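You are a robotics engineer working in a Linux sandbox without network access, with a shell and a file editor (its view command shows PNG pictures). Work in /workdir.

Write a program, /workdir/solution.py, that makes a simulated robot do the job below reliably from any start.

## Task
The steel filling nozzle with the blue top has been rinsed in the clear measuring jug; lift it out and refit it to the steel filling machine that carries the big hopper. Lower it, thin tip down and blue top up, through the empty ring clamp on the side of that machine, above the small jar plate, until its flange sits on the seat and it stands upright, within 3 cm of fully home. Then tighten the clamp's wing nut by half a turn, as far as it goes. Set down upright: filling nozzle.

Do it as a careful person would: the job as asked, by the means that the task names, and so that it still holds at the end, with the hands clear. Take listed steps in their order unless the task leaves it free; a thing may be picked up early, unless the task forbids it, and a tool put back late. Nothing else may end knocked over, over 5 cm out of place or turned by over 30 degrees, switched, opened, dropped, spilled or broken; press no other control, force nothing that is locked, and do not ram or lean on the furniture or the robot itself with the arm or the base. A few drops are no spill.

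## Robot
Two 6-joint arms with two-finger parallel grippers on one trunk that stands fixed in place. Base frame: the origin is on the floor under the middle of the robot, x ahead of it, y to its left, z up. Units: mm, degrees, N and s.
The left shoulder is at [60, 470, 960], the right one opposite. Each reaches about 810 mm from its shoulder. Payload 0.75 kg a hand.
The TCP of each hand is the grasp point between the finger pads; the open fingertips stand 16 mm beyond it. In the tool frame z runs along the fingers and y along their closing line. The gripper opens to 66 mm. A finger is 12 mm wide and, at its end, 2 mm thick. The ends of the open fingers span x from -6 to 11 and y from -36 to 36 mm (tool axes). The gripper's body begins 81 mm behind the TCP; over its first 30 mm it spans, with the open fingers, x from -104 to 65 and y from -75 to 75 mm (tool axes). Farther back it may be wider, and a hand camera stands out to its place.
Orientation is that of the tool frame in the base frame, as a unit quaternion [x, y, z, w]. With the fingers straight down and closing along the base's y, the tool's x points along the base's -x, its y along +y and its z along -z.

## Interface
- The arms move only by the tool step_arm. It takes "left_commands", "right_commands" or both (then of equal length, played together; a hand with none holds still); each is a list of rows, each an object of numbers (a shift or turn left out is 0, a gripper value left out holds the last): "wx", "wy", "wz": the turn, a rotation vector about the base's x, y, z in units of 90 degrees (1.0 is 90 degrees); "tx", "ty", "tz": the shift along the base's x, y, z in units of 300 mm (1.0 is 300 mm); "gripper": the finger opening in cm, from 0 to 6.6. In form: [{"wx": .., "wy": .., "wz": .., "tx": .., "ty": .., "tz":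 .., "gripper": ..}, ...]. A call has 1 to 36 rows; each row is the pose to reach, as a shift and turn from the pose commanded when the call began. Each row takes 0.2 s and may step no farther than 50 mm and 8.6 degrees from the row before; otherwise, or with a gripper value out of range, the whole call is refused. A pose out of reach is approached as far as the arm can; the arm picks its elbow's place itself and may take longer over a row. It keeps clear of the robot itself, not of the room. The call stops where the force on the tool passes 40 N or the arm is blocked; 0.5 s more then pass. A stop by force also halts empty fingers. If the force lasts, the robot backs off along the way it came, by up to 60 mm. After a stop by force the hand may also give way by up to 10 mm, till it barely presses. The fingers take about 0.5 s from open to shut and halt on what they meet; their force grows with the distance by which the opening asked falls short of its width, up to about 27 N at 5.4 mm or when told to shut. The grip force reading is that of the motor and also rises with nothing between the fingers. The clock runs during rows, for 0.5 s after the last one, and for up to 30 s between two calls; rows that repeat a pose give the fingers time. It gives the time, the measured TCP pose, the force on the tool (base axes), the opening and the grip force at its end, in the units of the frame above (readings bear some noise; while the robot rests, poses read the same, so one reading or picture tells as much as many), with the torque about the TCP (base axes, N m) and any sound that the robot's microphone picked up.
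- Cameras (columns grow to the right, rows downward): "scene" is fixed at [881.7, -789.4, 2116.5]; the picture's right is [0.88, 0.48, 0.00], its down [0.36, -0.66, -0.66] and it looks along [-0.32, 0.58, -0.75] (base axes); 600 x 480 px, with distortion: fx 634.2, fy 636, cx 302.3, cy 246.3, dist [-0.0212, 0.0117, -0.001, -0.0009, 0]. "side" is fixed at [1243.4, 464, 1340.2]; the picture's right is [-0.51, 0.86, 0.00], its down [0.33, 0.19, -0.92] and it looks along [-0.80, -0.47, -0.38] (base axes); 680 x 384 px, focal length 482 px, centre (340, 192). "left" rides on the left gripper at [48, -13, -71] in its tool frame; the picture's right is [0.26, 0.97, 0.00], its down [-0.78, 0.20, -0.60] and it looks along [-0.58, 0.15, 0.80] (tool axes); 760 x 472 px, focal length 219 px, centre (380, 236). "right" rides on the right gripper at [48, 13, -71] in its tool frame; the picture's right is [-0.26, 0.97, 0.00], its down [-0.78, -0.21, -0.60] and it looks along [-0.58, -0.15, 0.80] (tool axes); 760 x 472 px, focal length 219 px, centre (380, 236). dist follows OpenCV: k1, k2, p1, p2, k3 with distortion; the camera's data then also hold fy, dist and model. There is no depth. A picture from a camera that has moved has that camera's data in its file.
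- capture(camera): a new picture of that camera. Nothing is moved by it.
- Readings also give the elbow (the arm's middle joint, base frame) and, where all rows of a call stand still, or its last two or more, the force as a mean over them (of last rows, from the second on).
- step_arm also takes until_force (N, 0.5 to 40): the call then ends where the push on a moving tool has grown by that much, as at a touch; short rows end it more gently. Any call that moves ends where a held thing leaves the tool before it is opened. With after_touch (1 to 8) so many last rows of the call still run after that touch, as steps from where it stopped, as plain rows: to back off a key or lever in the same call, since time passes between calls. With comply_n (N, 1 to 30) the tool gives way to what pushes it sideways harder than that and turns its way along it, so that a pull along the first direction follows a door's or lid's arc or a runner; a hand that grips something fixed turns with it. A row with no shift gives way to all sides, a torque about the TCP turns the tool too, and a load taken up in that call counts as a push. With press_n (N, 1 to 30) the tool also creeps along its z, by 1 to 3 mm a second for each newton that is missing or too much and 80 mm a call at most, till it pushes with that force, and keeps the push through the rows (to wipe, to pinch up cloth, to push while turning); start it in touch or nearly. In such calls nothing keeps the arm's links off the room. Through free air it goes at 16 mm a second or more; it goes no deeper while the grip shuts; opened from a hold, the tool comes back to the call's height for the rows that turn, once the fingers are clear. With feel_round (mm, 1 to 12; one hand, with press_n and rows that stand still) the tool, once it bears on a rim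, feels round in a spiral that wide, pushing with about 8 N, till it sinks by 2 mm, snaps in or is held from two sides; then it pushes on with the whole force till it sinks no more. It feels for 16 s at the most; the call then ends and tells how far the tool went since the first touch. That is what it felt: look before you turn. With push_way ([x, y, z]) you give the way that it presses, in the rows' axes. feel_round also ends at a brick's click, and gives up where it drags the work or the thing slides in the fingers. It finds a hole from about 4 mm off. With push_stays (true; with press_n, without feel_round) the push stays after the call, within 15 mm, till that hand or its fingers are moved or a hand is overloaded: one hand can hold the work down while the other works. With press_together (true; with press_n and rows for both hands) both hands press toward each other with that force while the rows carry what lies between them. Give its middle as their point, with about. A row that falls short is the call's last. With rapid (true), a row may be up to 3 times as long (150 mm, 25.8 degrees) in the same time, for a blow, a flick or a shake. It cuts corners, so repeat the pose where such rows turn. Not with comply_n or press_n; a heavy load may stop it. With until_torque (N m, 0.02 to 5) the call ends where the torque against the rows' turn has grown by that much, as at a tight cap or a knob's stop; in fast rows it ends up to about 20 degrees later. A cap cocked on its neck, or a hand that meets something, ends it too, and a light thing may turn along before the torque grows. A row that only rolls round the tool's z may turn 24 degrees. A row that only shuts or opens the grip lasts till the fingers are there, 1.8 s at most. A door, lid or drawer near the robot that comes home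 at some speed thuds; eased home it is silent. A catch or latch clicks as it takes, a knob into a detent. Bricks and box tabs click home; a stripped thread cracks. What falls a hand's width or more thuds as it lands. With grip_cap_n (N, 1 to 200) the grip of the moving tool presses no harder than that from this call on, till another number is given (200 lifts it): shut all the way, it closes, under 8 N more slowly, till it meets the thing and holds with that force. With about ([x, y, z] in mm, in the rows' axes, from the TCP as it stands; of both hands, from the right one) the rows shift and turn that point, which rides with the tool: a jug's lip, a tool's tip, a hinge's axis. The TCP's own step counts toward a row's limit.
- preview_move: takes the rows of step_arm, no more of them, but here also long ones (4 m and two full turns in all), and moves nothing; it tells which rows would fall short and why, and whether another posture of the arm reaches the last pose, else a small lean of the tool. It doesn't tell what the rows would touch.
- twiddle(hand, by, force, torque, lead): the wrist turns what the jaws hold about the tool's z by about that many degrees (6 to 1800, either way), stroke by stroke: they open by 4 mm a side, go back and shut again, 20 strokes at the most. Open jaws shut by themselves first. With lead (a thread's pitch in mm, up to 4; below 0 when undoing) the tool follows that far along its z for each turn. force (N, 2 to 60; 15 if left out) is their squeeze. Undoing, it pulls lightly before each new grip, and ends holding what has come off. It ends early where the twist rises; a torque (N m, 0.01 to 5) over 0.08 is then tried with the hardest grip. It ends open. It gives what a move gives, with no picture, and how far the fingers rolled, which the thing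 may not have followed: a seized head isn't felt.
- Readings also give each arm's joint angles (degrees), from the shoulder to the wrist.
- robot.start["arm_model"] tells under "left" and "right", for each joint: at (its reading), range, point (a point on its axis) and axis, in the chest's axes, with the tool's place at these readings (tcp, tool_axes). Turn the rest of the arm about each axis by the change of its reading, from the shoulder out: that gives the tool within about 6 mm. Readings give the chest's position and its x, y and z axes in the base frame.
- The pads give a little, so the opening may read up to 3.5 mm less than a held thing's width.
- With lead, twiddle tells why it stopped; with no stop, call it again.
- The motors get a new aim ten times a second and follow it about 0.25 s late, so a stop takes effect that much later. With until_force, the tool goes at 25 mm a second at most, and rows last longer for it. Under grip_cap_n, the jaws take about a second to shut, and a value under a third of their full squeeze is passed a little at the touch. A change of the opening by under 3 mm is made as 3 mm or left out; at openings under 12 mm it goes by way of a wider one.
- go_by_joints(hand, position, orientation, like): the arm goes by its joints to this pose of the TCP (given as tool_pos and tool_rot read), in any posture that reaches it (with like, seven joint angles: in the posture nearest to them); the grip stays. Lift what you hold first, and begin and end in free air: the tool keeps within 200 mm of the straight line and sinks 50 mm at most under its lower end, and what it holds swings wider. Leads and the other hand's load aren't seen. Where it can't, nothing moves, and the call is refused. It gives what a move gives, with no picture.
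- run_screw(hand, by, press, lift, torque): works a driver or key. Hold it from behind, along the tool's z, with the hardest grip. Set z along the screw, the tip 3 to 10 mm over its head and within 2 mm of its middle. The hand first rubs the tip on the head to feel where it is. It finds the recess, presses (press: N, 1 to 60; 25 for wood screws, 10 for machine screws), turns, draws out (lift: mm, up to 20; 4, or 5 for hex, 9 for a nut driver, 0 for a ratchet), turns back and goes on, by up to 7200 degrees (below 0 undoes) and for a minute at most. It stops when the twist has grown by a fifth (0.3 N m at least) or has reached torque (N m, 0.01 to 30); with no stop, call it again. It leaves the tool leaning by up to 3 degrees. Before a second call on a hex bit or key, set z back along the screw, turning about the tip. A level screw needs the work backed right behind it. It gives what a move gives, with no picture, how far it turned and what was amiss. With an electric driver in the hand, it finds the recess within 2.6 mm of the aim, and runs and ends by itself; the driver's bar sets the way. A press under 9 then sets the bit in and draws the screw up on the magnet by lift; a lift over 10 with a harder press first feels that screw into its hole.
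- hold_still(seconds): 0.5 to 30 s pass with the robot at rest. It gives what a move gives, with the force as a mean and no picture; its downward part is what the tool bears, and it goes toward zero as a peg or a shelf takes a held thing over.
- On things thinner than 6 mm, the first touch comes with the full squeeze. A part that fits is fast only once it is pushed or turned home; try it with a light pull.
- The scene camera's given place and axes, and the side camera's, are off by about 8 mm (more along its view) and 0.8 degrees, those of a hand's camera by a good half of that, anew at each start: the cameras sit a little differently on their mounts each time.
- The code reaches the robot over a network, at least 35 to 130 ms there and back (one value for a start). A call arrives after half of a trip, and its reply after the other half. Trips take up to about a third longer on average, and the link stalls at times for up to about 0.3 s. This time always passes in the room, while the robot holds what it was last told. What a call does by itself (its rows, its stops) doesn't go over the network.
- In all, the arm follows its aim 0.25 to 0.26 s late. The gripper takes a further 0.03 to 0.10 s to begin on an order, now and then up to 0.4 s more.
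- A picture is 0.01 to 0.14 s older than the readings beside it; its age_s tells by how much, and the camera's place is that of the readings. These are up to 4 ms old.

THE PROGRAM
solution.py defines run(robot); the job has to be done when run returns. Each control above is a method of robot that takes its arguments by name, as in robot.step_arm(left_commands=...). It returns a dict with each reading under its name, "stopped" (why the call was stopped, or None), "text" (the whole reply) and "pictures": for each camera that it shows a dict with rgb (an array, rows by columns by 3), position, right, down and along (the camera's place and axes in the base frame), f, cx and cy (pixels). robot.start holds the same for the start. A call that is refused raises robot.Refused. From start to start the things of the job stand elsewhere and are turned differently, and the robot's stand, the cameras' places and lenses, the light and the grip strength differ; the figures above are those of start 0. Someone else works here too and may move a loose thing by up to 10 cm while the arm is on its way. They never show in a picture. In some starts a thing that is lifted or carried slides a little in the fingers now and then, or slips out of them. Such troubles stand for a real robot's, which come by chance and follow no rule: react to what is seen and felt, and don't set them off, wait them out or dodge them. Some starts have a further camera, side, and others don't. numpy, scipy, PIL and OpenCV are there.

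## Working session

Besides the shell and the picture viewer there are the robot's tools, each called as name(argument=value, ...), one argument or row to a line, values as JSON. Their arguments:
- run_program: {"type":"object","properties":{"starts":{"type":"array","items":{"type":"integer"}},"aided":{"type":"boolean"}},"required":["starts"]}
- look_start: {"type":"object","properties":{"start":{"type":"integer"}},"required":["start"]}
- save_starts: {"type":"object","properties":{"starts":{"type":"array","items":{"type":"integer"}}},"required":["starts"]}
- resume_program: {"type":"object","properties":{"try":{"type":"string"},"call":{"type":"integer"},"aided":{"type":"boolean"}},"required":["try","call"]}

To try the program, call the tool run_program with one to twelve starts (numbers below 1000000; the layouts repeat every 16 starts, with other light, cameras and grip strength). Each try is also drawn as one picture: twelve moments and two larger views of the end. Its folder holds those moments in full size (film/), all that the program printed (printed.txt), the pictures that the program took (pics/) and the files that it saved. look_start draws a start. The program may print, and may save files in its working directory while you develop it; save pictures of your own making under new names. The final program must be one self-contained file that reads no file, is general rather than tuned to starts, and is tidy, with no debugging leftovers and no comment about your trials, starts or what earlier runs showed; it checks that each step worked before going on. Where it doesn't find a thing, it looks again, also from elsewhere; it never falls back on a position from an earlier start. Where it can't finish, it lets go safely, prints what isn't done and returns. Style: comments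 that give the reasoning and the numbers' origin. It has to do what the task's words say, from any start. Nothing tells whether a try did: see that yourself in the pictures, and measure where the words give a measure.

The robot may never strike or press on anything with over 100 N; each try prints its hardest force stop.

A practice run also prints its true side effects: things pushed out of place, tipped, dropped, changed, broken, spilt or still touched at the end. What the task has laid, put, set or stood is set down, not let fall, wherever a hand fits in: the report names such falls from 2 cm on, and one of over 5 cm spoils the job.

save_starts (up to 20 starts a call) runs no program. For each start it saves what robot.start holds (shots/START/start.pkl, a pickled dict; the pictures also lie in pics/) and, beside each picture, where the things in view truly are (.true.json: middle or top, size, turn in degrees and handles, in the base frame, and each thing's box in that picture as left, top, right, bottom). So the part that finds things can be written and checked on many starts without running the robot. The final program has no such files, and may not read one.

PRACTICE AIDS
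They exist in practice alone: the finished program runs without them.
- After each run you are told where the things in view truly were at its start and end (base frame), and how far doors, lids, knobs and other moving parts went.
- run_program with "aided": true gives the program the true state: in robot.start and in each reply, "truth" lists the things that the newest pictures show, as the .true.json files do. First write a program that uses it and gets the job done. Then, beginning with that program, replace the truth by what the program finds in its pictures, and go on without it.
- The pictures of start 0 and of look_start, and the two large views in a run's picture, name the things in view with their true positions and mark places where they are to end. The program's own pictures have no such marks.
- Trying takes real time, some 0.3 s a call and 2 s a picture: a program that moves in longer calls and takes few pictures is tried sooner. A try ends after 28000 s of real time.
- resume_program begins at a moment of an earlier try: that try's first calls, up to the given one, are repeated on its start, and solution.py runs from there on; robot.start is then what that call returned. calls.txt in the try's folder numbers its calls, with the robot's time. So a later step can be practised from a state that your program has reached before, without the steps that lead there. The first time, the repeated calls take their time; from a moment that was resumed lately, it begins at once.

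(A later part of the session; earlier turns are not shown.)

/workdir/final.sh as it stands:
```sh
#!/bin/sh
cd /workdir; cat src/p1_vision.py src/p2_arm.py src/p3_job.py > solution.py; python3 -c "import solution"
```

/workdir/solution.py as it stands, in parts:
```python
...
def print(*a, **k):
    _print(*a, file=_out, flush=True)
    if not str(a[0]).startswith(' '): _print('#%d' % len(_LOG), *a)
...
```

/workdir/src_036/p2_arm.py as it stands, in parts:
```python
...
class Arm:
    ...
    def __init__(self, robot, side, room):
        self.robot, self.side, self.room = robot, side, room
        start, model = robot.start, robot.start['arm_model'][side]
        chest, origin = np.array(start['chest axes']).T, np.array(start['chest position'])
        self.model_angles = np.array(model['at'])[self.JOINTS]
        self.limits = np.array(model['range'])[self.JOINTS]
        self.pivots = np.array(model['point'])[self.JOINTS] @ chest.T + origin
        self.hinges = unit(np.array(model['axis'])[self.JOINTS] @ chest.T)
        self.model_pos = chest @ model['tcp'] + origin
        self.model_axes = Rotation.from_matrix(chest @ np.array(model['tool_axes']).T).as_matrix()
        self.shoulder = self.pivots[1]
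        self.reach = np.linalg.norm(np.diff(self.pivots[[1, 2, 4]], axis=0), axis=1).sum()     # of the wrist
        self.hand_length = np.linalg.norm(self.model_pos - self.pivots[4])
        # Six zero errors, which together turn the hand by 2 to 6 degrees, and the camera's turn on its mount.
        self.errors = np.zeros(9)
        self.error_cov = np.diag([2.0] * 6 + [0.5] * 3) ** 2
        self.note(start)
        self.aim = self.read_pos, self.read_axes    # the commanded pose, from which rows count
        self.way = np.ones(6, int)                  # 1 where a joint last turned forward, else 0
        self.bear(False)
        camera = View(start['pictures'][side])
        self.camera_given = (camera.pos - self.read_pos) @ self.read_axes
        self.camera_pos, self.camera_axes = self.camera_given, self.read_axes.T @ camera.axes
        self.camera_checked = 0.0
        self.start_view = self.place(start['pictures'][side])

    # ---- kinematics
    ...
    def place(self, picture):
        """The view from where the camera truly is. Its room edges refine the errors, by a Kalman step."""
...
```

run_program(
  starts=[96,97,98,99,100,101,103,104,105,106,110,116],
  aided=true,
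)

```text
start 96: the program ran to its end; ended at 92 s after 63 calls; force stops 0; side effects: none; picture: runs/037_start96/film.png
truly, at the start (base frame, mm): wide filling nozzle middle [475.0, 53.0, 968.0], turned -90.0 degrees; nozzle holder top [750.0, 320.0, 918.0], turned -90.0 degrees; clamp wing nut middle [724.0, 272.0, 1023.0], turned to 180.0 degrees (shut 0.0, open 180.0); lotion jug middle [475.0, 38.0, 920.0], turned -90.0 degrees
truly, at the end (base frame, mm): wide filling nozzle middle [750.0, 320.0, 1044.0], turned -89.0 degrees; nozzle holder top [750.0, 320.0, 918.0], turned -90.0 degrees; clamp wing nut middle [723.0, 272.0, 1023.0], turned to -0.0 degrees (shut 0.0, open 180.0); nozzle clamp middle [732.0, 310.0, 1024.0], turned to 0.5 degrees (shut 0.0, open 40.0); rear clamp half middle [768.0, 310.0, 1024.0], turned to 0.5 degrees (shut 0.0, open 40.0); fill button middle [675.0, 480.0, 951.0], slid to -0.0 (shut 0.0, open 3.0); purge cup middle [850.0, 210.0, 876.0], turned -90.0 degrees; lotion jug middle [475.0, 38.0, 920.0], turned -90.0 degrees; hopper lid middle [850.0, 475.0, 1282.0], turned -90.0 degrees; open cream jar middle [645.0, 10.0, 868.0], turned -40.0 degrees; dose dial middle [675.0, 610.0, 955.0], turned to 120.0 degrees (shut 0.0, open 120.0); seals drawer middle [502.0, 130.0, 738.0], slid to 0.0 (shut 0.0, open 340.0); fine filling nozzle middle [1005.0, 410.0, 974.0], turned -90.0 degrees; open cream jar middle [660.0, -75.0, 868.0], turned -15.0 degrees
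truly, parts that move: clamp wing nut turns from 0 (shut) to 180 (open) degrees: 180 at the start, -0 to 180 on the way, -0 at the end; nozzle clamp turns from 0 (shut) to 40 (open) degrees: 0 at the start, 0 to 0.8 on the way, 0.5 at the end; rear clamp half turns from 0 (shut) to 40 (open) degrees: 0 at the start, 0 to 0.8 on the way, 0.5 at the end; fill button slides from 0 (shut) to 3 (open) mm: -0 at the start, -0 to -0 on the way, -0 at the end; dose dial turns from 0 (shut) to 120 (open) degrees: 120 at the start, 120 to 120 on the way, 120 at the end; seals drawer slides from 0 (shut) to 340 (open) mm: 0 at the start, 0 to 0 on the way, 0 at the end; filler piston slides from 0 (shut) to 40 (open) mm: -0 at the start, -0 to -0 on the way, -0 at the end; filler power switch turns from 0 (shut) to 90 (open) degrees: 90 at the start, 90 to 90 on the way, 90 at the end
#26 insert with held [58.6 -0.5  0.5] [-0.3 -0.3] w 27.6
#28 slid [-5.9  0.4 -2.8] 2.8 deg tip [ 690.6  319.8 1049.4]
#40 slid [-4.5  0.1 -0.9] 0.8 deg tip [752.7 315.5 961.2]
#61 stroke from #48 (180, np.True_)
#63 Done: the nozzle stands in the ring clamp, and the wing nut is at its stop.
#63 calls 63 real 175 s

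start 97: the program ran to its end; ended at 115 s after 71 calls; force stops 0; side effects: none; picture: runs/037_start97/film.png
truly, at the start (base frame, mm): wide filling nozzle middle [469.0, -30.0, 968.0], turned -90.0 degrees; nozzle holder top [700.0, 170.0, 918.0], turned -90.0 degrees; clamp wing nut middle [674.0, 122.0, 1023.0], turned to 180.0 degrees (shut 0.0, open 180.0); lotion jug middle [469.0, -45.0, 920.0], turned -90.0 degrees; jar cap middle [595.0, -425.0, 886.0], turned -50.0 degrees; nozzle clamp middle [683.0, 160.0, 1024.0], turned to 0.0 degrees (shut 0.0, open 40.0); fill button middle [625.0, 330.0, 951.0], slid to -0.0 (shut 0.0, open 3.0); filled cream jar middle [595.0, -425.0, 868.0], turned -50.0 degrees; jar cap middle [605.0, -340.0, 886.0], turned -90.0 degrees; jar puck middle [630.0, -575.0, 892.0], turned -87.0 degrees; filled cream jar middle [605.0, -340.0, 868.0], turned -90.0 degrees; rear clamp half middle [717.0, 160.0, 1024.0], turned to 0.0 degrees (shut 0.0, open 40.0)
truly, at the end (base frame, mm): wide filling nozzle middle [699.0, 171.0, 1044.0], turned -98.0 degrees; nozzle holder top [700.0, 170.0, 918.0], turned -90.0 degrees; clamp wing nut middle [672.0, 122.0, 1023.0], turned to -0.0 degrees (shut 0.0, open 180.0); nozzle clamp middle [682.0, 160.0, 1024.0], turned to 0.9 degrees (shut 0.0, open 40.0); rear clamp half middle [718.0, 160.0, 1024.0], turned to 0.9 degrees (shut 0.0, open 40.0); fill button middle [625.0, 330.0, 951.0], slid to -0.0 (shut 0.0, open 3.0); lotion jug middle [469.0, -45.0, 920.0], turned -90.0 degrees; purge cup middle [800.0, 60.0, 876.0], turned -90.0 degrees; hopper lid middle [800.0, 325.0, 1282.0], turned -90.0 degrees; open cream jar middle [595.0, -140.0, 868.0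], turned -40.0 degrees; dose dial middle [625.0, 460.0, 955.0], turned to 120.0 degrees (shut 0.0, open 120.0); jar cap middle [595.0, -425.0, 886.0], turned -50.0 degrees; seals drawer middle [452.0, -20.0, 738.0], slid to 0.0 (shut 0.0, open 340.0); fine filling nozzle middle [955.0, 260.0, 974.0], turned -90.0 degrees; filled cream jar middle [595.0, -425.0, 868.0], turned -50.0 degrees; open cream jar middle [610.0, -225.0, 868.0], turned -15.0 degrees
truly, parts that move: clamp wing nut turns from 0 (shut) to 180 (open) degrees: 180 at the start, -0 to 180 on the way, -0 at the end; nozzle clamp turns from 0 (shut) to 40 (open) degrees: 0 at the start, 0 to 0.9 on the way, 0.9 at the end; fill button slides from 0 (shut) to 3 (open) mm: -0 at the start, -0 to -0 on the way, -0 at the end; rear clamp half turns from 0 (shut) to 40 (open) degrees: 0 at the start, 0 to 0.9 on the way, 0.9 at the end; dose dial turns from 0 (shut) to 120 (open) degrees: 120 at the start, 120 to 120 on the way, 120 at the end; filler piston slides from 0 (shut) to 40 (open) mm: -0 at the start, -0 to -0 on the way, -0 at the end; seals drawer slides from 0 (shut) to 340 (open) mm: 0 at the start, 0 to 0 on the way, 0 at the end; filler power switch turns from 0 (shut) to 90 (open) degrees: 90 at the start, 90 to 90 on the way, 90 at the end
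#26 insert with held [56.9 -0.2 -0.9] [-0.6 -0.1] w 26.5
#59 stroke from #47 (170, False)
#69 stroke from #59 (180, np.True_)
#71 Done: the nozzle stands in the ring clamp, and the wing nut is at its stop.
#71 calls 71 real 186 s

start 98: the program ran to its end; ended at 95 s after 66 calls; force stops 0; side effects: none; picture: runs/037_start98/film.png
truly, at the start (base frame, mm): wide filling nozzle middle [382.0, 170.0, 968.0], turned -90.0 degrees; nozzle holder top [700.0, 370.0, 918.0], turned -90.0 degrees; clamp wing nut middle [674.0, 322.0, 1023.0], turned to 180.0 degrees (shut 0.0, open 180.0); lotion jug middle [382.0, 155.0, 920.0], turned -90.0 degrees; check scale tare button middle [579.0, -610.0, 867.0], slid to -0.0 (shut 0.0, open 2.0); nozzle clamp middle [683.0, 360.0, 1024.0], turned to 0.0 degrees (shut 0.0, open 40.0); fill button middle [625.0, 530.0, 951.0], slid to -0.0 (shut 0.0, open 3.0); jar puck middle [630.0, -375.0, 892.0], turned -87.0 degrees
truly, at the end (base frame, mm): wide filling nozzle middle [699.0, 370.0, 1044.0], turned -81.0 degrees; nozzle holder top [700.0, 370.0, 918.0], turned -90.0 degrees; clamp wing nut middle [673.0, 322.0, 1023.0], turned to -0.0 degrees (shut 0.0, open 180.0); nozzle clamp middle [682.0, 360.0, 1024.0], turned to 0.3 degrees (shut 0.0, open 40.0); rear clamp half middle [718.0, 360.0, 1024.0], turned to 0.3 degrees (shut 0.0, open 40.0); fill button middle [625.0, 530.0, 951.0], slid to -0.0 (shut 0.0, open 3.0); lotion jug middle [382.0, 155.0, 920.0], turned -90.0 degrees; purge cup middle [800.0, 260.0, 876.0], turned -90.0 degrees; hopper lid middle [800.0, 525.0, 1282.0], turned -90.0 degrees; open cream jar middle [595.0, 60.0, 868.0], turned -40.0 degrees; dose dial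 middle [625.0, 660.0, 955.0], turned to 120.0 degrees (shut 0.0, open 120.0); fine filling nozzle middle [955.0, 460.0, 974.0], turned -90.0 degrees; open cream jar middle [610.0, -25.0, 868.0], turned -15.0 degrees; check scale tare button middle [579.0, -610.0, 867.0], slid to -0.0 (shut 0.0, open 2.0); jar puck middle [630.0, -375.0, 892.0], turned -87.0 degrees
truly, parts that move: clamp wing nut turns from 0 (shut) to 180 (open) degrees: 180 at the start, -0 to 180 on the way, -0 at the end; check scale tare button slides from 0 (shut) to 2 (open) mm: -0 at the start, -0 to -0 on the way, -0 at the end; nozzle clamp turns from 0 (shut) to 40 (open) degrees: 0 at the start, 0 to 0.7 on the way, 0.3 at the end; fill button slides from 0 (shut) to 3 (open) mm: -0 at the start, -0 to -0 on the way, -0 at the end; rear clamp half turns from 0 (shut) to 40 (open) degrees: 0 at the start, 0 to 0.7 on the way, 0.3 at the end; dose dial turns from 0 (shut) to 120 (open) degrees: 120 at the start, 120 to 120 on the way, 120 at the end; filler piston slides from 0 (shut) to 40 (open) mm: -0 at the start, -0 to -0 on the way, -0 at the end; seals drawer slides from 0 (shut) to 340 (open) mm: 0 at the start, 0 to 0 on the way, 0 at the end
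#27 insert with held [57.   0.6 -0.6] [-0.1 -0.5] w 27.3
#64 stroke from #50 (180, np.True_)
#66 Done: the nozzle stands in the ring clamp, and the wing nut is at its stop.
#66 calls 66 real 178 s

start 99: the program ran to its end; ended at 94 s after 62 calls; force stops 0; side effects: none; picture: runs/037_start99/film.png
truly, at the start (base frame, mm): wide filling nozzle middle [314.0, -80.0, 968.0], turned -90.0 degrees; nozzle holder top [650.0, 120.0, 918.0], turned -90.0 degrees; clamp wing nut middle [624.0, 72.0, 1023.0], turned to 180.0 degrees (shut 0.0, open 180.0); lotion jug middle [314.0, -95.0, 920.0], turned -90.0 degrees; nozzle clamp middle [633.0, 110.0, 1024.0], turned to 0.0 degrees (shut 0.0, open 40.0); fill button middle [575.0, 280.0, 951.0], slid to -0.0 (shut 0.0, open 3.0); open cream jar middle [545.0, -190.0, 868.0], turned -40.0 degrees; rear clamp half middle [667.0, 110.0, 1024.0], turned to 0.0 degrees (shut 0.0, open 40.0); seals drawer middle [402.0, -70.0, 738.0], slid to 0.0 (shut 0.0, open 340.0); open cream jar middle [560.0, -275.0, 868.0], turned -15.0 degrees
truly, at the end (base frame, mm): wide filling nozzle middle [649.0, 121.0, 1044.0], turned -95.0 degrees; nozzle holder top [650.0, 120.0, 918.0], turned -90.0 degrees; clamp wing nut middle [624.0, 72.0, 1023.0], turned to -0.0 degrees (shut 0.0, open 180.0); nozzle clamp middle [633.0, 110.0, 1024.0], turned to 0.1 degrees (shut 0.0, open 40.0); rear clamp half middle [667.0, 110.0, 1024.0], turned to 0.1 degrees (shut 0.0, open 40.0); fill button middle [575.0, 280.0, 951.0], slid to -0.0 (shut 0.0, open 3.0); lotion jug middle [314.0, -95.0, 920.0], turned -90.0 degrees; purge cup middle [750.0, 10.0, 876.0], turned -90.0 degrees; hopper lid middle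 [750.0, 275.0, 1282.0], turned -90.0 degrees; open cream jar middle [545.0, -190.0, 868.0], turned -40.0 degrees; jar cap middle [545.0, -475.0, 886.0], turned -50.0 degrees; dose dial middle [575.0, 410.0, 955.0], turned to 120.0 degrees (shut 0.0, open 120.0); jar cap middle [555.0, -390.0, 886.0], turned -90.0 degrees; filled cream jar middle [545.0, -475.0, 868.0], turned -50.0 degrees; filled cream jar middle [555.0, -390.0, 868.0], turned -90.0 degrees; fine filling nozzle middle [905.0, 210.0, 974.0], turned -90.0 degrees
truly, parts that move: clamp wing nut turns from 0 (shut) to 180 (open) degrees: 180 at the start, -0 to 180 on the way, -0 at the end; nozzle clamp turns from 0 (shut) to 40 (open) degrees: 0 at the start, 0 to 0.1 on the way, 0.1 at the end; fill button slides from 0 (shut) to 3 (open) mm: -0 at the start, -0 to -0 on the way, -0 at the end; rear clamp half turns from 0 (shut) to 40 (open) degrees: 0 at the start, 0 to 0.1 on the way, 0.1 at the end; seals drawer slides from 0 (shut) to 340 (open) mm: 0 at the start, 0 to 0 on the way, 0 at the end; dose dial turns from 0 (shut) to 120 (open) degrees: 120 at the start, 120 to 120 on the way, 120 at the end; filler piston slides from 0 (shut) to 40 (open) mm: -0 at the start, -0 to -0 on the way, -0 at the end; filler power switch turns from 0 (shut) to 90 (open) degrees: 90 at the start, 90 to 90 on the way, 90 at the end
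#15 slid [0.9 3.3 1.4] 1.1 deg tip [309.1 -78.3 850.7]
#27 insert with held [57.1  3.  -2.2] [ 2.  -0.5] w 26.5
#60 stroke from #47 (180, np.True_)
#62 Done: the nozzle stands in the ring clamp, and the wing nut is at its stop.
#62 calls 62 real 169 s

start 100: the program ran to its end; ended at 98 s after 66 calls; force stops 0; side effects: none; picture: runs/037_start100/film.png
truly, at the start (base frame, mm): wide filling nozzle middle [375.0, -198.0, 968.0], turned -90.0 degrees; nozzle holder top [650.0, -80.0, 918.0], turned -90.0 degrees; clamp wing nut middle [624.0, -128.0, 1023.0], turned to 180.0 degrees (shut 0.0, open 180.0); lotion jug middle [375.0, -213.0, 920.0], turned -90.0 degrees; filler power switch middle [575.0, 340.0, 955.0], turned to 90.0 degrees (shut 0.0, open 90.0); nozzle clamp middle [633.0, -90.0, 1024.0], turned to 0.0 degrees (shut 0.0, open 40.0); rear clamp half middle [667.0, -90.0, 1024.0], turned to 0.0 degrees (shut 0.0, open 40.0); dose dial middle [575.0, 210.0, 955.0], turned to 120.0 degrees (shut 0.0, open 120.0); open cream jar middle [545.0, -390.0, 868.0], turned -40.0 degrees; seals drawer middle [402.0, -270.0, 738.0], slid to 0.0 (shut 0.0, open 340.0); fill button middle [575.0, 80.0, 951.0], slid to -0.0 (shut 0.0, open 3.0)
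truly, at the end (base frame, mm): wide filling nozzle middle [650.0, -81.0, 1044.0], turned -68.0 degrees; nozzle holder top [650.0, -80.0, 918.0], turned -90.0 degrees; clamp wing nut middle [623.0, -128.0, 1023.0], turned to -0.0 degrees (shut 0.0, open 180.0); nozzle clamp middle [633.0, -90.0, 1024.0], turned to 0.1 degrees (shut 0.0, open 40.0); rear clamp half middle [667.0, -90.0, 1024.0], turned to 0.1 degrees (shut 0.0, open 40.0); lotion jug middle [375.0, -213.0, 920.0], turned -90.0 degrees; fill button middle [575.0, 80.0, 951.0], slid to -0.0 (shut 0.0, open 3.0); purge cup middle [750.0, -190.0, 876.0], turned -90.0 degrees; hopper lid middle [750.0, 75.0, 1282.0], turned -90.0 degrees; open cream jar middle [545.0, -390.0, 868.0], turned -40.0 degrees; filler power switch middle [575.0, 340.0, 955.0], turned to 90.0 degrees (shut 0.0, open 90.0); dose dial middle [575.0, 210.0, 955.0], turned to 120.0 degrees (shut 0.0, open 120.0); fine filling nozzle middle [905.0, 10.0, 974.0], turned -90.0 degrees; open cream jar middle [560.0, -475.0, 868.0], turned -15.0 degrees
truly, parts that move: clamp wing nut turns from 0 (shut) to 180 (open) degrees: 180 at the start, -0 to 180 on the way, -0 at the end; filler power switch turns from 0 (shut) to 90 (open) degrees: 90 at the start, 90 to 90 on the way, 90 at the end; nozzle clamp turns from 0 (shut) to 40 (open) degrees: 0 at the start, 0 to 0.1 on the way, 0.1 at the end; rear clamp half turns from 0 (shut) to 40 (open) degrees: 0 at the start, 0 to 0.1 on the way, 0.1 at the end; dose dial turns from 0 (shut) to 120 (open) degrees: 120 at the start, 120 to 120 on the way, 120 at the end; seals drawer slides from 0 (shut) to 340 (open) mm: 0 at the start, 0 to 0 on the way, 0 at the end; fill button slides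 from 0 (shut) to 3 (open) mm: -0 at the start, -0 to -0 on the way, -0 at the end; filler piston slides from 0 (shut) to 40 (open) mm: -0 at the start, -0 to -0 on the way, -0 at the end
#17 slid [-16.3   0.6   2.4] 0.7 deg tip [ 382.3 -197.2  852.4]
#27 insert with held [40.1  0.2  0.7] [0.1 0.3] w 24.0
#41 slid [-1.8 -0.  -3.6] 0.8 deg tip [656.  -79.6 972.8]
#64 stroke from #49 (180, np.True_)
#66 Done: the nozzle stands in the ring clamp, and the wing nut is at its stop.
#66 calls 66 real 187 s

start 101: the program ran to its end; ended at 94 s after 63 calls; force stops 0; side effects: none; picture: runs/037_start101/film.png
truly, at the start (base frame, mm): wide filling nozzle middle [375.0, -84.0, 968.0], turned -90.0 degrees; nozzle holder top [650.0, 220.0, 918.0], turned -90.0 degrees; clamp wing nut middle [624.0, 172.0, 1023.0], turned to 180.0 degrees (shut 0.0, open 180.0); nozzle clamp middle [633.0, 210.0, 1024.0], turned to 0.0 degrees (shut 0.0, open 40.0); jar cap middle [545.0, -375.0, 886.0], turned -50.0 degrees; lotion jug middle [375.0, -99.0, 920.0], turned -90.0 degrees; fill button middle [575.0, 380.0, 951.0], slid to -0.0 (shut 0.0, open 3.0); filled cream jar middle [545.0, -375.0, 868.0], turned -50.0 degrees; rear clamp half middle [667.0, 210.0, 1024.0], turned to 0.0 degrees (shut 0.0, open 40.0); jar puck middle [580.0, -525.0, 892.0], turned -87.0 degrees; jar cap middle [555.0, -290.0, 886.0], turned -90.0 degrees; packing drawer middle [402.0, -530.0, 738.0], slid to 0.0 (shut 0.0, open 340.0)
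truly, at the end (base frame, mm): wide filling nozzle middle [649.0, 220.0, 1044.0], turned -76.0 degrees; nozzle holder top [650.0, 220.0, 918.0], turned -90.0 degrees; clamp wing nut middle [624.0, 172.0, 1023.0], turned to -0.0 degrees (shut 0.0, open 180.0); nozzle clamp middle [633.0, 210.0, 1024.0], turned to -0.0 degrees (shut 0.0, open 40.0); rear clamp half middle [667.0, 210.0, 1024.0], turned to -0.0 degrees (shut 0.0, open 40.0); fill button middle [575.0, 380.0, 951.0], slid to -0.0 (shut 0.0, open 3.0); purge cup middle [750.0, 110.0, 876.0], turned -90.0 degrees; hopper lid middle [750.0, 375.0, 1282.0], turned -90.0 degrees; lotion jug middle [375.0, -99.0, 920.0], turned -90.0 degrees; open cream jar middle [545.0, -90.0, 868.0], turned -40.0 degrees; dose dial middle [575.0, 510.0, 955.0], turned to 120.0 degrees (shut 0.0, open 120.0); jar cap middle [545.0, -375.0, 886.0], turned -50.0 degrees; filled cream jar middle [545.0, -375.0, 868.0], turned -50.0 degrees; jar puck middle [580.0, -525.0, 892.0], turned -87.0 degrees; jar cap middle [555.0, -290.0, 886.0], turned -90.0 degrees; fine filling nozzle middle [905.0, 310.0, 974.0], turned -90.0 degrees
truly, parts that move: clamp wing nut turns from 0 (shut) to 180 (open) degrees: 180 at the start, -0 to 180 on the way, -0 at the end; nozzle clamp turns from 0 (shut) to 40 (open) degrees: 0 at the start, 0 to 0.5 on the way, -0 at the end; fill button slides from 0 (shut) to 3 (open) mm: -0 at the start, -0 to -0 on the way, -0 at the end; rear clamp half turns from 0 (shut) to 40 (open) degrees: 0 at the start, 0 to 0.5 on the way, -0 at the end; packing drawer slides from 0 (shut) to 340 (open) mm: 0 at the start, 0 to 0 on the way, 0 at the end; dose dial turns from 0 (shut) to 120 (open) degrees: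 120 at the start, 120 to 120 on the way, 120 at the end; filler piston slides from 0 (shut) to 40 (open) mm: -0 at the start, -0 to -0 on the way, -0 at the end
#16 slid [2.5 3.3 2. ] 1.1 deg tip [371.4 -82.3 853.2]
#28 insert with held [58.4  2.6  1.3] [ 1.  -0.2] w 28.8
#61 stroke from #48 (180, np.True_)
#63 Done: the nozzle stands in the ring clamp, and the wing nut is at its stop.
#63 calls 63 real 182 s

start 103: the program ran to its end; ended at 93 s after 62 calls; force stops 0; side effects: none; picture: runs/037_start103/film.png
truly, at the start (base frame, mm): wide filling nozzle middle [475.0, -47.0, 968.0], turned -90.0 degrees; nozzle holder top [750.0, 320.0, 918.0], turned -90.0 degrees; clamp wing nut middle [724.0, 272.0, 1023.0], turned to 180.0 degrees (shut 0.0, open 180.0); lotion jug middle [475.0, -62.0, 920.0], turned -90.0 degrees
truly, at the end (base frame, mm): wide filling nozzle middle [749.0, 320.0, 1044.0], turned -83.0 degrees; nozzle holder top [750.0, 320.0, 918.0], turned -90.0 degrees; clamp wing nut middle [724.0, 272.0, 1023.0], turned to -0.0 degrees (shut 0.0, open 180.0); nozzle clamp middle [733.0, 310.0, 1024.0], turned to -0.0 degrees (shut 0.0, open 40.0); rear clamp half middle [767.0, 310.0, 1024.0], turned to -0.0 degrees (shut 0.0, open 40.0); fill button middle [675.0, 480.0, 951.0], slid to -0.0 (shut 0.0, open 3.0); purge cup middle [850.0, 210.0, 876.0], turned -90.0 degrees; hopper lid middle [850.0, 475.0, 1282.0], turned -90.0 degrees; open cream jar middle [645.0, 10.0, 868.0], turned -40.0 degrees; dose dial middle [675.0, 610.0, 955.0], turned to 120.0 degrees (shut 0.0, open 120.0); lotion jug middle [475.0, -62.0, 920.0], turned -90.0 degrees; seals drawer middle [502.0, 130.0, 738.0], slid to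 0.0 (shut 0.0, open 340.0); fine filling nozzle middle [1005.0, 410.0, 974.0], turned -90.0 degrees; open cream jar middle [660.0, -75.0, 868.0], turned -15.0 degrees
truly, parts that move: clamp wing nut turns from 0 (shut) to 180 (open) degrees: 180 at the start, -0 to 180 on the way, -0 at the end; nozzle clamp turns from 0 (shut) to 40 (open) degrees: 0 at the start, 0 to 0.3 on the way, -0 at the end; rear clamp half turns from 0 (shut) to 40 (open) degrees: 0 at the start, 0 to 0.3 on the way, -0 at the end; fill button slides from 0 (shut) to 3 (open) mm: -0 at the start, -0 to -0 on the way, -0 at the end; dose dial turns from 0 (shut) to 120 (open) degrees: 120 at the start, 120 to 120 on the way, 120 at the end; seals drawer slides from 0 (shut) to 340 (open) mm: 0 at the start, 0 to 0 on the way, 0 at the end; filler piston slides from 0 (shut) to 40 (open) mm: -0 at the start, -0 to -0 on the way, -0 at the end; filler power switch turns from 0 (shut) to 90 (open) degrees: 90 at the start, 90 to 90 on the way, 90 at the end
#27 insert with held [58.3  2.  -0.7] [ 0.8 -1.2] w 27.6
#60 stroke from #47 (180, np.True_)
#62 Done: the nozzle stands in the ring clamp, and the wing nut is at its stop.
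#62 calls 62 real 176 s

start 104: the program ran to its end; ended at 100 s after 68 calls; force stops 0; side effects: none; picture: runs/037_start104/film.png
truly, at the start (base frame, mm): wide filling nozzle middle [475.0, -17.0, 968.0], turned -90.0 degrees; nozzle holder top [750.0, 320.0, 918.0], turned -90.0 degrees; clamp wing nut middle [724.0, 272.0, 1023.0], turned to 180.0 degrees (shut 0.0, open 180.0); lotion jug middle [475.0, -32.0, 920.0], turned -90.0 degrees; nozzle clamp middle [733.0, 310.0, 1024.0], turned to 0.0 degrees (shut 0.0, open 40.0)
truly, at the end (base frame, mm): wide filling nozzle middle [749.0, 319.0, 1044.0], turned -88.0 degrees; nozzle holder top [750.0, 320.0, 918.0], turned -90.0 degrees; clamp wing nut middle [724.0, 272.0, 1023.0], turned to -0.0 degrees (shut 0.0, open 180.0); nozzle clamp middle [733.0, 310.0, 1024.0], turned to -0.0 degrees (shut 0.0, open 40.0); rear clamp half middle [767.0, 310.0, 1024.0], turned to -0.0 degrees (shut 0.0, open 40.0); fill button middle [675.0, 480.0, 951.0], slid to -0.0 (shut 0.0, open 3.0); purge cup middle [850.0, 210.0, 876.0], turned -90.0 degrees; hopper lid middle [850.0, 475.0, 1282.0], turned -90.0 degrees; open cream jar middle [645.0, 10.0, 868.0], turned -40.0 degrees; dose dial middle [675.0, 610.0, 955.0], turned to 120.0 degrees (shut 0.0, open 120.0); lotion jug middle [475.0, -32.0, 920.0], turned -90.0 degrees; seals drawer middle [502.0, 130.0, 738.0], slid to 0.0 (shut 0.0, open 340.0); fine filling nozzle middle [1005.0, 410.0, 974.0], turned -90.0 degrees; open cream jar middle [660.0, -75.0, 868.0], turned -15.0 degrees
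truly, parts that move: clamp wing nut turns from 0 (shut) to 180 (open) degrees: 180 at the start, -0 to 180 on the way, -0 at the end; nozzle clamp turns from 0 (shut) to 40 (open) degrees: 0 at the start, 0 to 0.2 on the way, -0 at the end; rear clamp half turns from 0 (shut) to 40 (open) degrees: 0 at the start, 0 to 0.2 on the way, -0 at the end; fill button slides from 0 (shut) to 3 (open) mm: -0 at the start, -0 to -0 on the way, -0 at the end; dose dial turns from 0 (shut) to 120 (open) degrees: 120 at the start, 120 to 120 on the way, 120 at the end; seals drawer slides from 0 (shut) to 340 (open) mm: 0 at the start, 0 to 0 on the way, 0 at the end; filler piston slides from 0 (shut) to 40 (open) mm: -0 at the start, -0 to -0 on the way, -0 at the end; filler power switch turns from 0 (shut) to 90 (open) degrees: 90 at the start, 90 to 90 on the way, 90 at the end
#16 slid [1.5 2.4 2.1] 0.6 deg tip [464.1 -21.7 850.9]
#28 insert with held [58.2  1.8  0.8] [ 0.7 -0.6] w 27.6
#66 stroke from #53 (180, np.True_)
#68 Done: the nozzle stands in the ring clamp, and the wing nut is at its stop.
#68 calls 68 real 173 s

start 105: the program ran to its end; ended at 112 s after 75 calls; force stops 0; side effects: none; picture: runs/037_start105/film.png
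truly, at the start (base frame, mm): wide filling nozzle middle [475.0, 19.0, 968.0], turned -90.0 degrees; nozzle holder top [750.0, 320.0, 918.0], turned -90.0 degrees; clamp wing nut middle [724.0, 272.0, 1023.0], turned to 180.0 degrees (shut 0.0, open 180.0); lotion jug middle [475.0, 4.0, 920.0], turned -90.0 degrees
truly, at the end (base frame, mm): wide filling nozzle middle [748.0, 320.0, 1044.0], turned -91.0 degrees; nozzle holder top [750.0, 320.0, 918.0], turned -90.0 degrees; clamp wing nut middle [722.0, 272.0, 1023.0], turned to -0.0 degrees (shut 0.0, open 180.0); nozzle clamp middle [732.0, 310.0, 1024.0], turned to 0.9 degrees (shut 0.0, open 40.0); rear clamp half middle [768.0, 310.0, 1024.0], turned to 0.9 degrees (shut 0.0, open 40.0); fill button middle [675.0, 480.0, 951.0], slid to -0.0 (shut 0.0, open 3.0); purge cup middle [850.0, 210.0, 876.0], turned -90.0 degrees; hopper lid middle [850.0, 475.0, 1282.0], turned -90.0 degrees; lotion jug middle [475.0, 4.0, 920.0], turned -90.0 degrees; open cream jar middle [645.0, 10.0, 868.0], turned -40.0 degrees; dose dial middle [675.0, 610.0, 955.0], turned to 120.0 degrees (shut 0.0, open 120.0); seals drawer middle [502.0, 130.0, 738.0], slid to 0.0 (shut 0.0, open 340.0); fine filling nozzle middle [1005.0, 410.0, 974.0], turned -90.0 degrees; open cream jar middle [660.0, -75.0, 868.0], turned -15.0 degrees
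truly, parts that move: clamp wing nut turns from 0 (shut) to 180 (open) degrees: 180 at the start, -0 to 180 on the way, -0 at the end; nozzle clamp turns from 0 (shut) to 40 (open) degrees: 0 at the start, 0 to 0.9 on the way, 0.9 at the end; rear clamp half turns from 0 (shut) to 40 (open) degrees: 0 at the start, 0 to 0.9 on the way, 0.9 at the end; fill button slides from 0 (shut) to 3 (open) mm: -0 at the start, -0 to -0 on the way, -0 at the end; dose dial turns from 0 (shut) to 120 (open) degrees: 120 at the start, 120 to 120 on the way, 120 at the end; filler piston slides from 0 (shut) to 40 (open) mm: -0 at the start, -0 to -0 on the way, -0 at the end; seals drawer slides from 0 (shut) to 340 (open) mm: 0 at the start, 0 to 0 on the way, 0 at the end
#14 slid [ 1.8 -0.4  3.8] 1.2 deg tip [467.2  19.1 848.3]
#16 slid [-19.7  -0.4  -1.2] 0.5 deg tip [465.6  17.2 848. ]
#18 slid [-20.7  -0.1  -1.2] 0.2 deg tip [458.7  15.6 852.8]
#20 stand from #18 lean 1.0
#24 slid [ 2.1  0.2 -7.5] 2.3 deg tip [457.   13.2 850.9]
#24 slide_grip from #20 held [42.3  1.1 -8.5] [ 0.7 -1.6] lean 1.9
#36 slid [-4.  -0.1 -6.2] 2.2 deg tip [ 462.5   18.6 1009.3]
#36 insert with held [ 38.2   0.9 -15.2] [ 0.5 -4.2] w 21.5
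#38 slid [-3.9 -0.2 -6.7] 2.2 deg tip [ 669.2  316.9 1051.2]
#73 stroke from #60 (180, np.True_)
#75 Done: the nozzle stands in the ring clamp, and the wing nut is at its stop.
#75 calls 75 real 215 s

start 106: the program ran to its end; ended at 112 s after 74 calls; force stops 0; side effects: none; picture: runs/037_start106/film.png
truly, at the start (base frame, mm): wide filling nozzle middle [375.0, -39.0, 968.0], turned -90.0 degrees; nozzle holder top [650.0, 120.0, 918.0], turned -90.0 degrees; clamp wing nut middle [624.0, 72.0, 1023.0], turned to 180.0 degrees (shut 0.0, open 180.0); lotion jug middle [375.0, -54.0, 920.0], turned -90.0 degrees; fill button middle [575.0, 280.0, 951.0], slid to -0.0 (shut 0.0, open 3.0); nozzle clamp middle [633.0, 110.0, 1024.0], turned to 0.0 degrees (shut 0.0, open 40.0); open cream jar middle [545.0, -190.0, 868.0], turned -40.0 degrees; rear clamp half middle [667.0, 110.0, 1024.0], turned to 0.0 degrees (shut 0.0, open 40.0); dose dial middle [575.0, 410.0, 955.0], turned to 120.0 degrees (shut 0.0, open 120.0); seals drawer middle [402.0, -70.0, 738.0], slid to 0.0 (shut 0.0, open 340.0); open cream jar middle [560.0, -275.0, 868.0], turned -15.0 degrees
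truly, at the end (base frame, mm): wide filling nozzle middle [649.0, 120.0, 1044.0], turned -103.0 degrees; nozzle holder top [650.0, 120.0, 918.0], turned -90.0 degrees; clamp wing nut middle [623.0, 72.0, 1023.0], turned to -0.0 degrees (shut 0.0, open 180.0); nozzle clamp middle [632.0, 110.0, 1024.0], turned to 0.5 degrees (shut 0.0, open 40.0); rear clamp half middle [668.0, 110.0, 1024.0], turned to 0.5 degrees (shut 0.0, open 40.0); fill button middle [575.0, 280.0, 951.0], slid to -0.0 (shut 0.0, open 3.0); lotion jug middle [375.0, -54.0, 920.0], turned -90.0 degrees; purge cup middle [750.0, 10.0, 876.0], turned -90.0 degrees; hopper lid middle [750.0, 275.0, 1282.0], turned -90.0 degrees; open cream jar middle [545.0, -190.0, 868.0], turned -40.0 degrees; jar cap middle [545.0, -475.0, 886.0], turned -50.0 degrees; dose dial middle [575.0, 410.0, 955.0], turned to 120.0 degrees (shut 0.0, open 120.0); jar cap middle [555.0, -390.0, 886.0], turned -90.0 degrees; filled cream jar middle [545.0, -475.0, 868.0], turned -50.0 degrees; filled cream jar middle [555.0, -390.0, 868.0], turned -90.0 degrees; fine filling nozzle middle [905.0, 210.0, 974.0], turned -90.0 degrees
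truly, parts that move: clamp wing nut turns from 0 (shut) to 180 (open) degrees: 180 at the start, -0 to 180 on the way, -0 at the end; fill button slides from 0 (shut) to 3 (open) mm: -0 at the start, -0 to -0 on the way, -0 at the end; nozzle clamp turns from 0 (shut) to 40 (open) degrees: 0 at the start, 0 to 0.9 on the way, 0.5 at the end; rear clamp half turns from 0 (shut) to 40 (open) degrees: 0 at the start, 0 to 0.9 on the way, 0.5 at the end; dose dial turns from 0 (shut) to 120 (open) degrees: 120 at the start, 120 to 120 on the way, 120 at the end; seals drawer slides from 0 (shut) to 340 (open) mm: 0 at the start, 0 to 0 on the way, 0 at the end; filler piston slides from 0 (shut) to 40 (open) mm: -0 at the start, -0 to -0 on the way, -0 at the end; filler power switch turns from 0 (shut) to 90 (open) degrees: 90 at the start, 90 to 90 on the way, 90 at the end
#29 insert with held [56.8  1.2  0.8] [-0.1 -0.4] w 27.4
#62 stroke from #49 (170, False)
#72 stroke from #62 (180, np.True_)
#74 Done: the nozzle stands in the ring clamp, and the wing nut is at its stop.
#74 calls 74 real 198 s

start 110: the program ran to its end; ended at 91 s after 64 calls; force stops 0; side effects: none; picture: runs/037_start110/film.png
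truly, at the start (base frame, mm): wide filling nozzle middle [375.0, -622.0, 968.0], turned -90.0 degrees; nozzle holder top [650.0, -480.0, 918.0], turned -90.0 degrees; clamp wing nut middle [624.0, -528.0, 1023.0], turned to 180.0 degrees (shut 0.0, open 180.0); lotion jug middle [375.0, -637.0, 920.0], turned -90.0 degrees; nozzle clamp middle [633.0, -490.0, 1024.0], turned to 0.0 degrees (shut 0.0, open 40.0); fill button middle [575.0, -320.0, 951.0], slid to -0.0 (shut 0.0, open 3.0); rear clamp half middle [667.0, -490.0, 1024.0], turned to 0.0 degrees (shut 0.0, open 40.0); dose dial middle [575.0, -190.0, 955.0], turned to 120.0 degrees (shut 0.0, open 120.0)
truly, at the end (base frame, mm): wide filling nozzle middle [650.0, -482.0, 1044.0], turned -81.0 degrees; nozzle holder top [650.0, -480.0, 918.0], turned -90.0 degrees; clamp wing nut middle [624.0, -528.0, 1023.0], turned to -0.0 degrees (shut 0.0, open 180.0); nozzle clamp middle [633.0, -490.0, 1024.0], turned to 0.0 degrees (shut 0.0, open 40.0); rear clamp half middle [667.0, -490.0, 1024.0], turned to 0.0 degrees (shut 0.0, open 40.0); lotion jug middle [375.0, -637.0, 920.0], turned -90.0 degrees; purge cup middle [750.0, -590.0, 876.0], turned -90.0 degrees; hopper lid middle [750.0, -325.0, 1282.0], turned -90.0 degrees; open cream jar middle [545.0, -790.0, 868.0], turned -40.0 degrees; fine filling nozzle middle [905.0, -390.0, 974.0], turned -90.0 degrees; open cream jar middle [560.0, -875.0, 868.0], turned -15.0 degrees
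truly, parts that move: clamp wing nut turns from 0 (shut) to 180 (open) degrees: 180 at the start, -0 to 180 on the way, -0 at the end; nozzle clamp turns from 0 (shut) to 40 (open) degrees: 0 at the start, 0 to 0 on the way, 0 at the end; fill button slides from 0 (shut) to 3 (open) mm: -0 at the start, -0 to -0 on the way, -0 at the end; rear clamp half turns from 0 (shut) to 40 (open) degrees: 0 at the start, 0 to 0 on the way, 0 at the end; dose dial turns from 0 (shut) to 120 (open) degrees: 120 at the start, 120 to 120 on the way, 120 at the end; filler piston slides from 0 (shut) to 40 (open) mm: -0 at the start, -0 to -0 on the way, -0 at the end
#6 nozzle moved [-40.2  -7.8 -14.6] lean 0
#27 insert with held [55.1 -0.4 -2.6] [-0.2 -0.3] w 26.3
#62 stroke from #48 (180, np.True_)
#64 Done: the nozzle stands in the ring clamp, and the wing nut is at its stop.
#64 calls 64 real 181 s

start 116: the program ran to its end; ended at 95 s after 64 calls; force stops 0; side effects: none; picture: runs/037_start116/film.png
truly, at the start (base frame, mm): wide filling nozzle middle [375.0, -198.0, 968.0], turned -90.0 degrees; nozzle holder top [650.0, -80.0, 918.0], turned -90.0 degrees; clamp wing nut middle [624.0, -128.0, 1023.0], turned to 180.0 degrees (shut 0.0, open 180.0); lotion jug middle [375.0, -213.0, 920.0], turned -90.0 degrees; filler power switch middle [575.0, 340.0, 955.0], turned to 90.0 degrees (shut 0.0, open 90.0); nozzle clamp middle [633.0, -90.0, 1024.0], turned to 0.0 degrees (shut 0.0, open 40.0); dose dial middle [575.0, 210.0, 955.0], turned to 120.0 degrees (shut 0.0, open 120.0); rear clamp half middle [667.0, -90.0, 1024.0], turned to 0.0 degrees (shut 0.0, open 40.0)
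truly, at the end (base frame, mm): wide filling nozzle middle [650.0, -81.0, 1044.0], turned -70.0 degrees; nozzle holder top [650.0, -80.0, 918.0], turned -90.0 degrees; clamp wing nut middle [623.0, -128.0, 1023.0], turned to -0.0 degrees (shut 0.0, open 180.0); nozzle clamp middle [632.0, -90.0, 1024.0], turned to 0.6 degrees (shut 0.0, open 40.0); rear clamp half middle [668.0, -90.0, 1024.0], turned to 0.6 degrees (shut 0.0, open 40.0); lotion jug middle [375.0, -213.0, 920.0], turned -90.0 degrees; fill button middle [575.0, 80.0, 951.0], slid to -0.0 (shut 0.0, open 3.0); purge cup middle [750.0, -190.0, 876.0], turned -90.0 degrees; hopper lid middle [750.0, 75.0, 1282.0], turned -90.0 degrees; open cream jar middle [545.0, -390.0, 868.0], turned -40.0 degrees; dose dial middle [575.0, 210.0, 955.0], turned to 120.0 degrees (shut 0.0, open 120.0); filler power switch middle [575.0, 340.0, 955.0], turned to 90.0 degrees (shut 0.0, open 90.0); seals drawer middle [402.0, -270.0, 738.0], slid to 0.0 (shut 0.0, open 340.0); fine filling nozzle middle [905.0, 10.0, 974.0], turned -90.0 degrees; open cream jar middle [560.0, -475.0, 868.0], turned -15.0 degrees
truly, parts that move: clamp wing nut turns from 0 (shut) to 180 (open) degrees: 180 at the start, -0 to 180 on the way, -0 at the end; filler power switch turns from 0 (shut) to 90 (open) degrees: 90 at the start, 90 to 90 on the way, 90 at the end; nozzle clamp turns from 0 (shut) to 40 (open) degrees: 0 at the start, 0 to 0.6 on the way, 0.6 at the end; dose dial turns from 0 (shut) to 120 (open) degrees: 120 at the start, 120 to 120 on the way, 120 at the end; rear clamp half turns from 0 (shut) to 40 (open) degrees: 0 at the start, 0 to 0.6 on the way, 0.6 at the end; fill button slides from 0 (shut) to 3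 (open) mm: -0 at the start, -0 to -0 on the way, -0 at the end; seals drawer slides from 0 (shut) to 340 (open) mm: 0 at the start, 0 to 0 on the way, 0 at the end; filler piston slides from 0 (shut) to 40 (open) mm: -0 at the start, -0 to -0 on the way, -0 at the end
#26 insert with held [55.7 -0.9 -1.3] [-0.7 -0.4] w 27.4
#62 stroke from #48 (180, np.True_)
#64 Done: the nozzle stands in the ring clamp, and the wing nut is at its stop.
#64 calls 64 real 170 s
```

```bash
cd /workdir; ./final.sh; python3 - <<'EOF'
import ast, re, collections
src = open('/workdir/solution.py').read(); tree = ast.parse(src)
words = collections.Counter(re.findall(r'[A-Za-z_]\w*', src))
defs = [n.name for n in ast.walk(tree) if isinstance(n, (ast.FunctionDef, ast.ClassDef))]
names = [n.id for n in ast.walk(tree) if isinstance(n, ast.Name) and isinstance(n.ctx, ast.Store)]
attrs = [n.attr for n in ast.walk(tree) if isinstance(n, ast.Attribute) and isinstance(n.ctx, ast.Store)]
print('once only:', sorted({w for w in defs + names + attrs if words[w] == 1}))
loads = {n.attr for n in ast.walk(tree) if isinstance(n, ast.Attribute) and isinstance(n.ctx, ast.Load)}
print('attrs never read:', sorted(set(attrs) - loads))
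for f in ast.walk(tree):
    if isinstance(f, ast.FunctionDef):
        st = {n.id for n in ast.walk(f) if isinstance(n, ast.Name) and isinstance(n.ctx, ast.Store)} | {a.arg for a in f.args.args}
        ld = {n.id for n in ast.walk(f) if isinstance(n, ast.Name) and isinstance(n.ctx, ast.Load)}
        if st - ld - {'_', 'self'}: print(f.name, st - ld - {'_', 'self'})
EOF
grep -n -i -E "start [0-9]|trial|run [0-9]|practice|debug|todo|layout" solution.py; awk 'length > 120' solution.py; sed -n '/def holding/,/def slide_grip/p' solution.py
```

```text
once only: ['start_view']
attrs never read: ['start_view']
    def holding(self):
        # Its body is 28 mm thick; deep in the fingers, which form a V, that reads up to 10 mm less.
        return 12 < self.arm.opening < 36 and self.arm.grip_force > 5

    def grip(self):
        arm = self.arm
        arm.fingers(0)
        self.held = self.nozzle.moved(-arm.axes.T @ arm.pos, arm.axes.T)
        arm.bear(True)
        self.see_held()

    def release(self):
        self.arm.fingers(44)
        self.arm.bear(False)
        self.held = None

    def back_off(self):
        arm = self.arm
        arm.fingers(66)
        arm.go(arm.pos - 80 * arm.axes[:, 2])

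    def see_held(self):
        """Measures how the nozzle lies in the fingers, and gives the view."""
        arm = self.arm
        if not self.holding():      # the fingers may yet catch a nozzle that slides
            arm.fingers(0)
        view = arm.look()
        self.nozzle = self.held.moved(arm.pos, arm.axes)
        if not self.holding():
            raise Lost('it slipped out of the fingers')
        if not self.see_nozzle(120, 35, view):
            cap = find_cap(view, arm.pos, arm.axes)
            self.nozzle = cap if cap.seen > SEEN else Nozzle(self.nozzle.top, self.nozzle.axis)
        self.held = self.nozzle.moved(-arm.axes.T @ arm.pos, arm.axes.T)
        return view

    def tip_at(self, place, axes, lean=10.0):
        """The hand's pose that has the held nozzle's tip at a place.

        The nozzle is upright, unless that stretches the arm, which then moves badly: each degree that it leans
        toward the hand, up to lean, brings the wrist 4.7 mm nearer.
        """
        axes = swing(axes @ self.held.axis, UP) @ axes
        short = 45 - self.arm.slack(place - axes @ self.held.tip, axes)
        axes = turn(np.clip(short / 4.7, 0, lean) * unit(np.cross(axes[:, 2], UP))) @ axes
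        return place - axes @ self.held.tip, axes

    def too_high(self):
        """Whether the fingers are so near the top that the next slide would lose it."""
        return self.held.top[0] < LABEL - 12

    def badly_held(self, gap=52):
        """Whether only a fresh grip will do; gap is the least distance from the camera to the nozzle's axis.

        The fingers form a V, so each slip drives the nozzle toward the palm. From 52 mm on its cap begins to hide
        the ring, and from 40 its own flange. Tilted over 10 degrees the other way, it would bring the wrist down.
        """
        distance = np.linalg.norm(np.cross(self.arm.camera_pos - self.held.top, self.held.axis))
        return not self.held.seen or distance < gap or self.held.axis[2] > np.sin(np.radians(10))

    def stand(self, axis):
        """Stands the held nozzle on the jug's floor. It turns about its tip, so the gasket there is not dragged."""
        arm, axes = self.arm, self.arm.axes
        foot = np.r_[self.nozzle.tip[:2], self.jug[2] - 2]
        spin = turn_between(np.eye(3), swing(self.nozzle.axis, axis))
        for share in line(0, 1, int(np.linalg.norm(spin) / 10) + 1)[1:]:
            turned = turn(share * spin) @ axes
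            arm.go(foot - turned @ self.held.tip, turned, 30, False)
        self.see_held()

    def slide_grip(self):
```

```bash
cd /workdir; python3 - <<'EOF'
def sub(path, old, new):
    s = open(path).read(); assert s.count(old) == 1, (path, old, s.count(old)); open(path, 'w').write(s.replace(old, new))
sub('src/p2_arm.py', "        self.start_view = self.place(start['pictures'][side])\n", "        self.place(start['pictures'][side])         # a first estimate of the errors, before the arm moves\n")
sub('src/p3_job.py', "that reads up to 10 mm less.", "that reads up to 13 mm less.")
EOF
./final.sh; awk 'length > 120' solution.py; cp -r src src_038; md5sum solution.py
```

```text
9be29d6f3f97e22bda4031fdf9956bcc  solution.py
```

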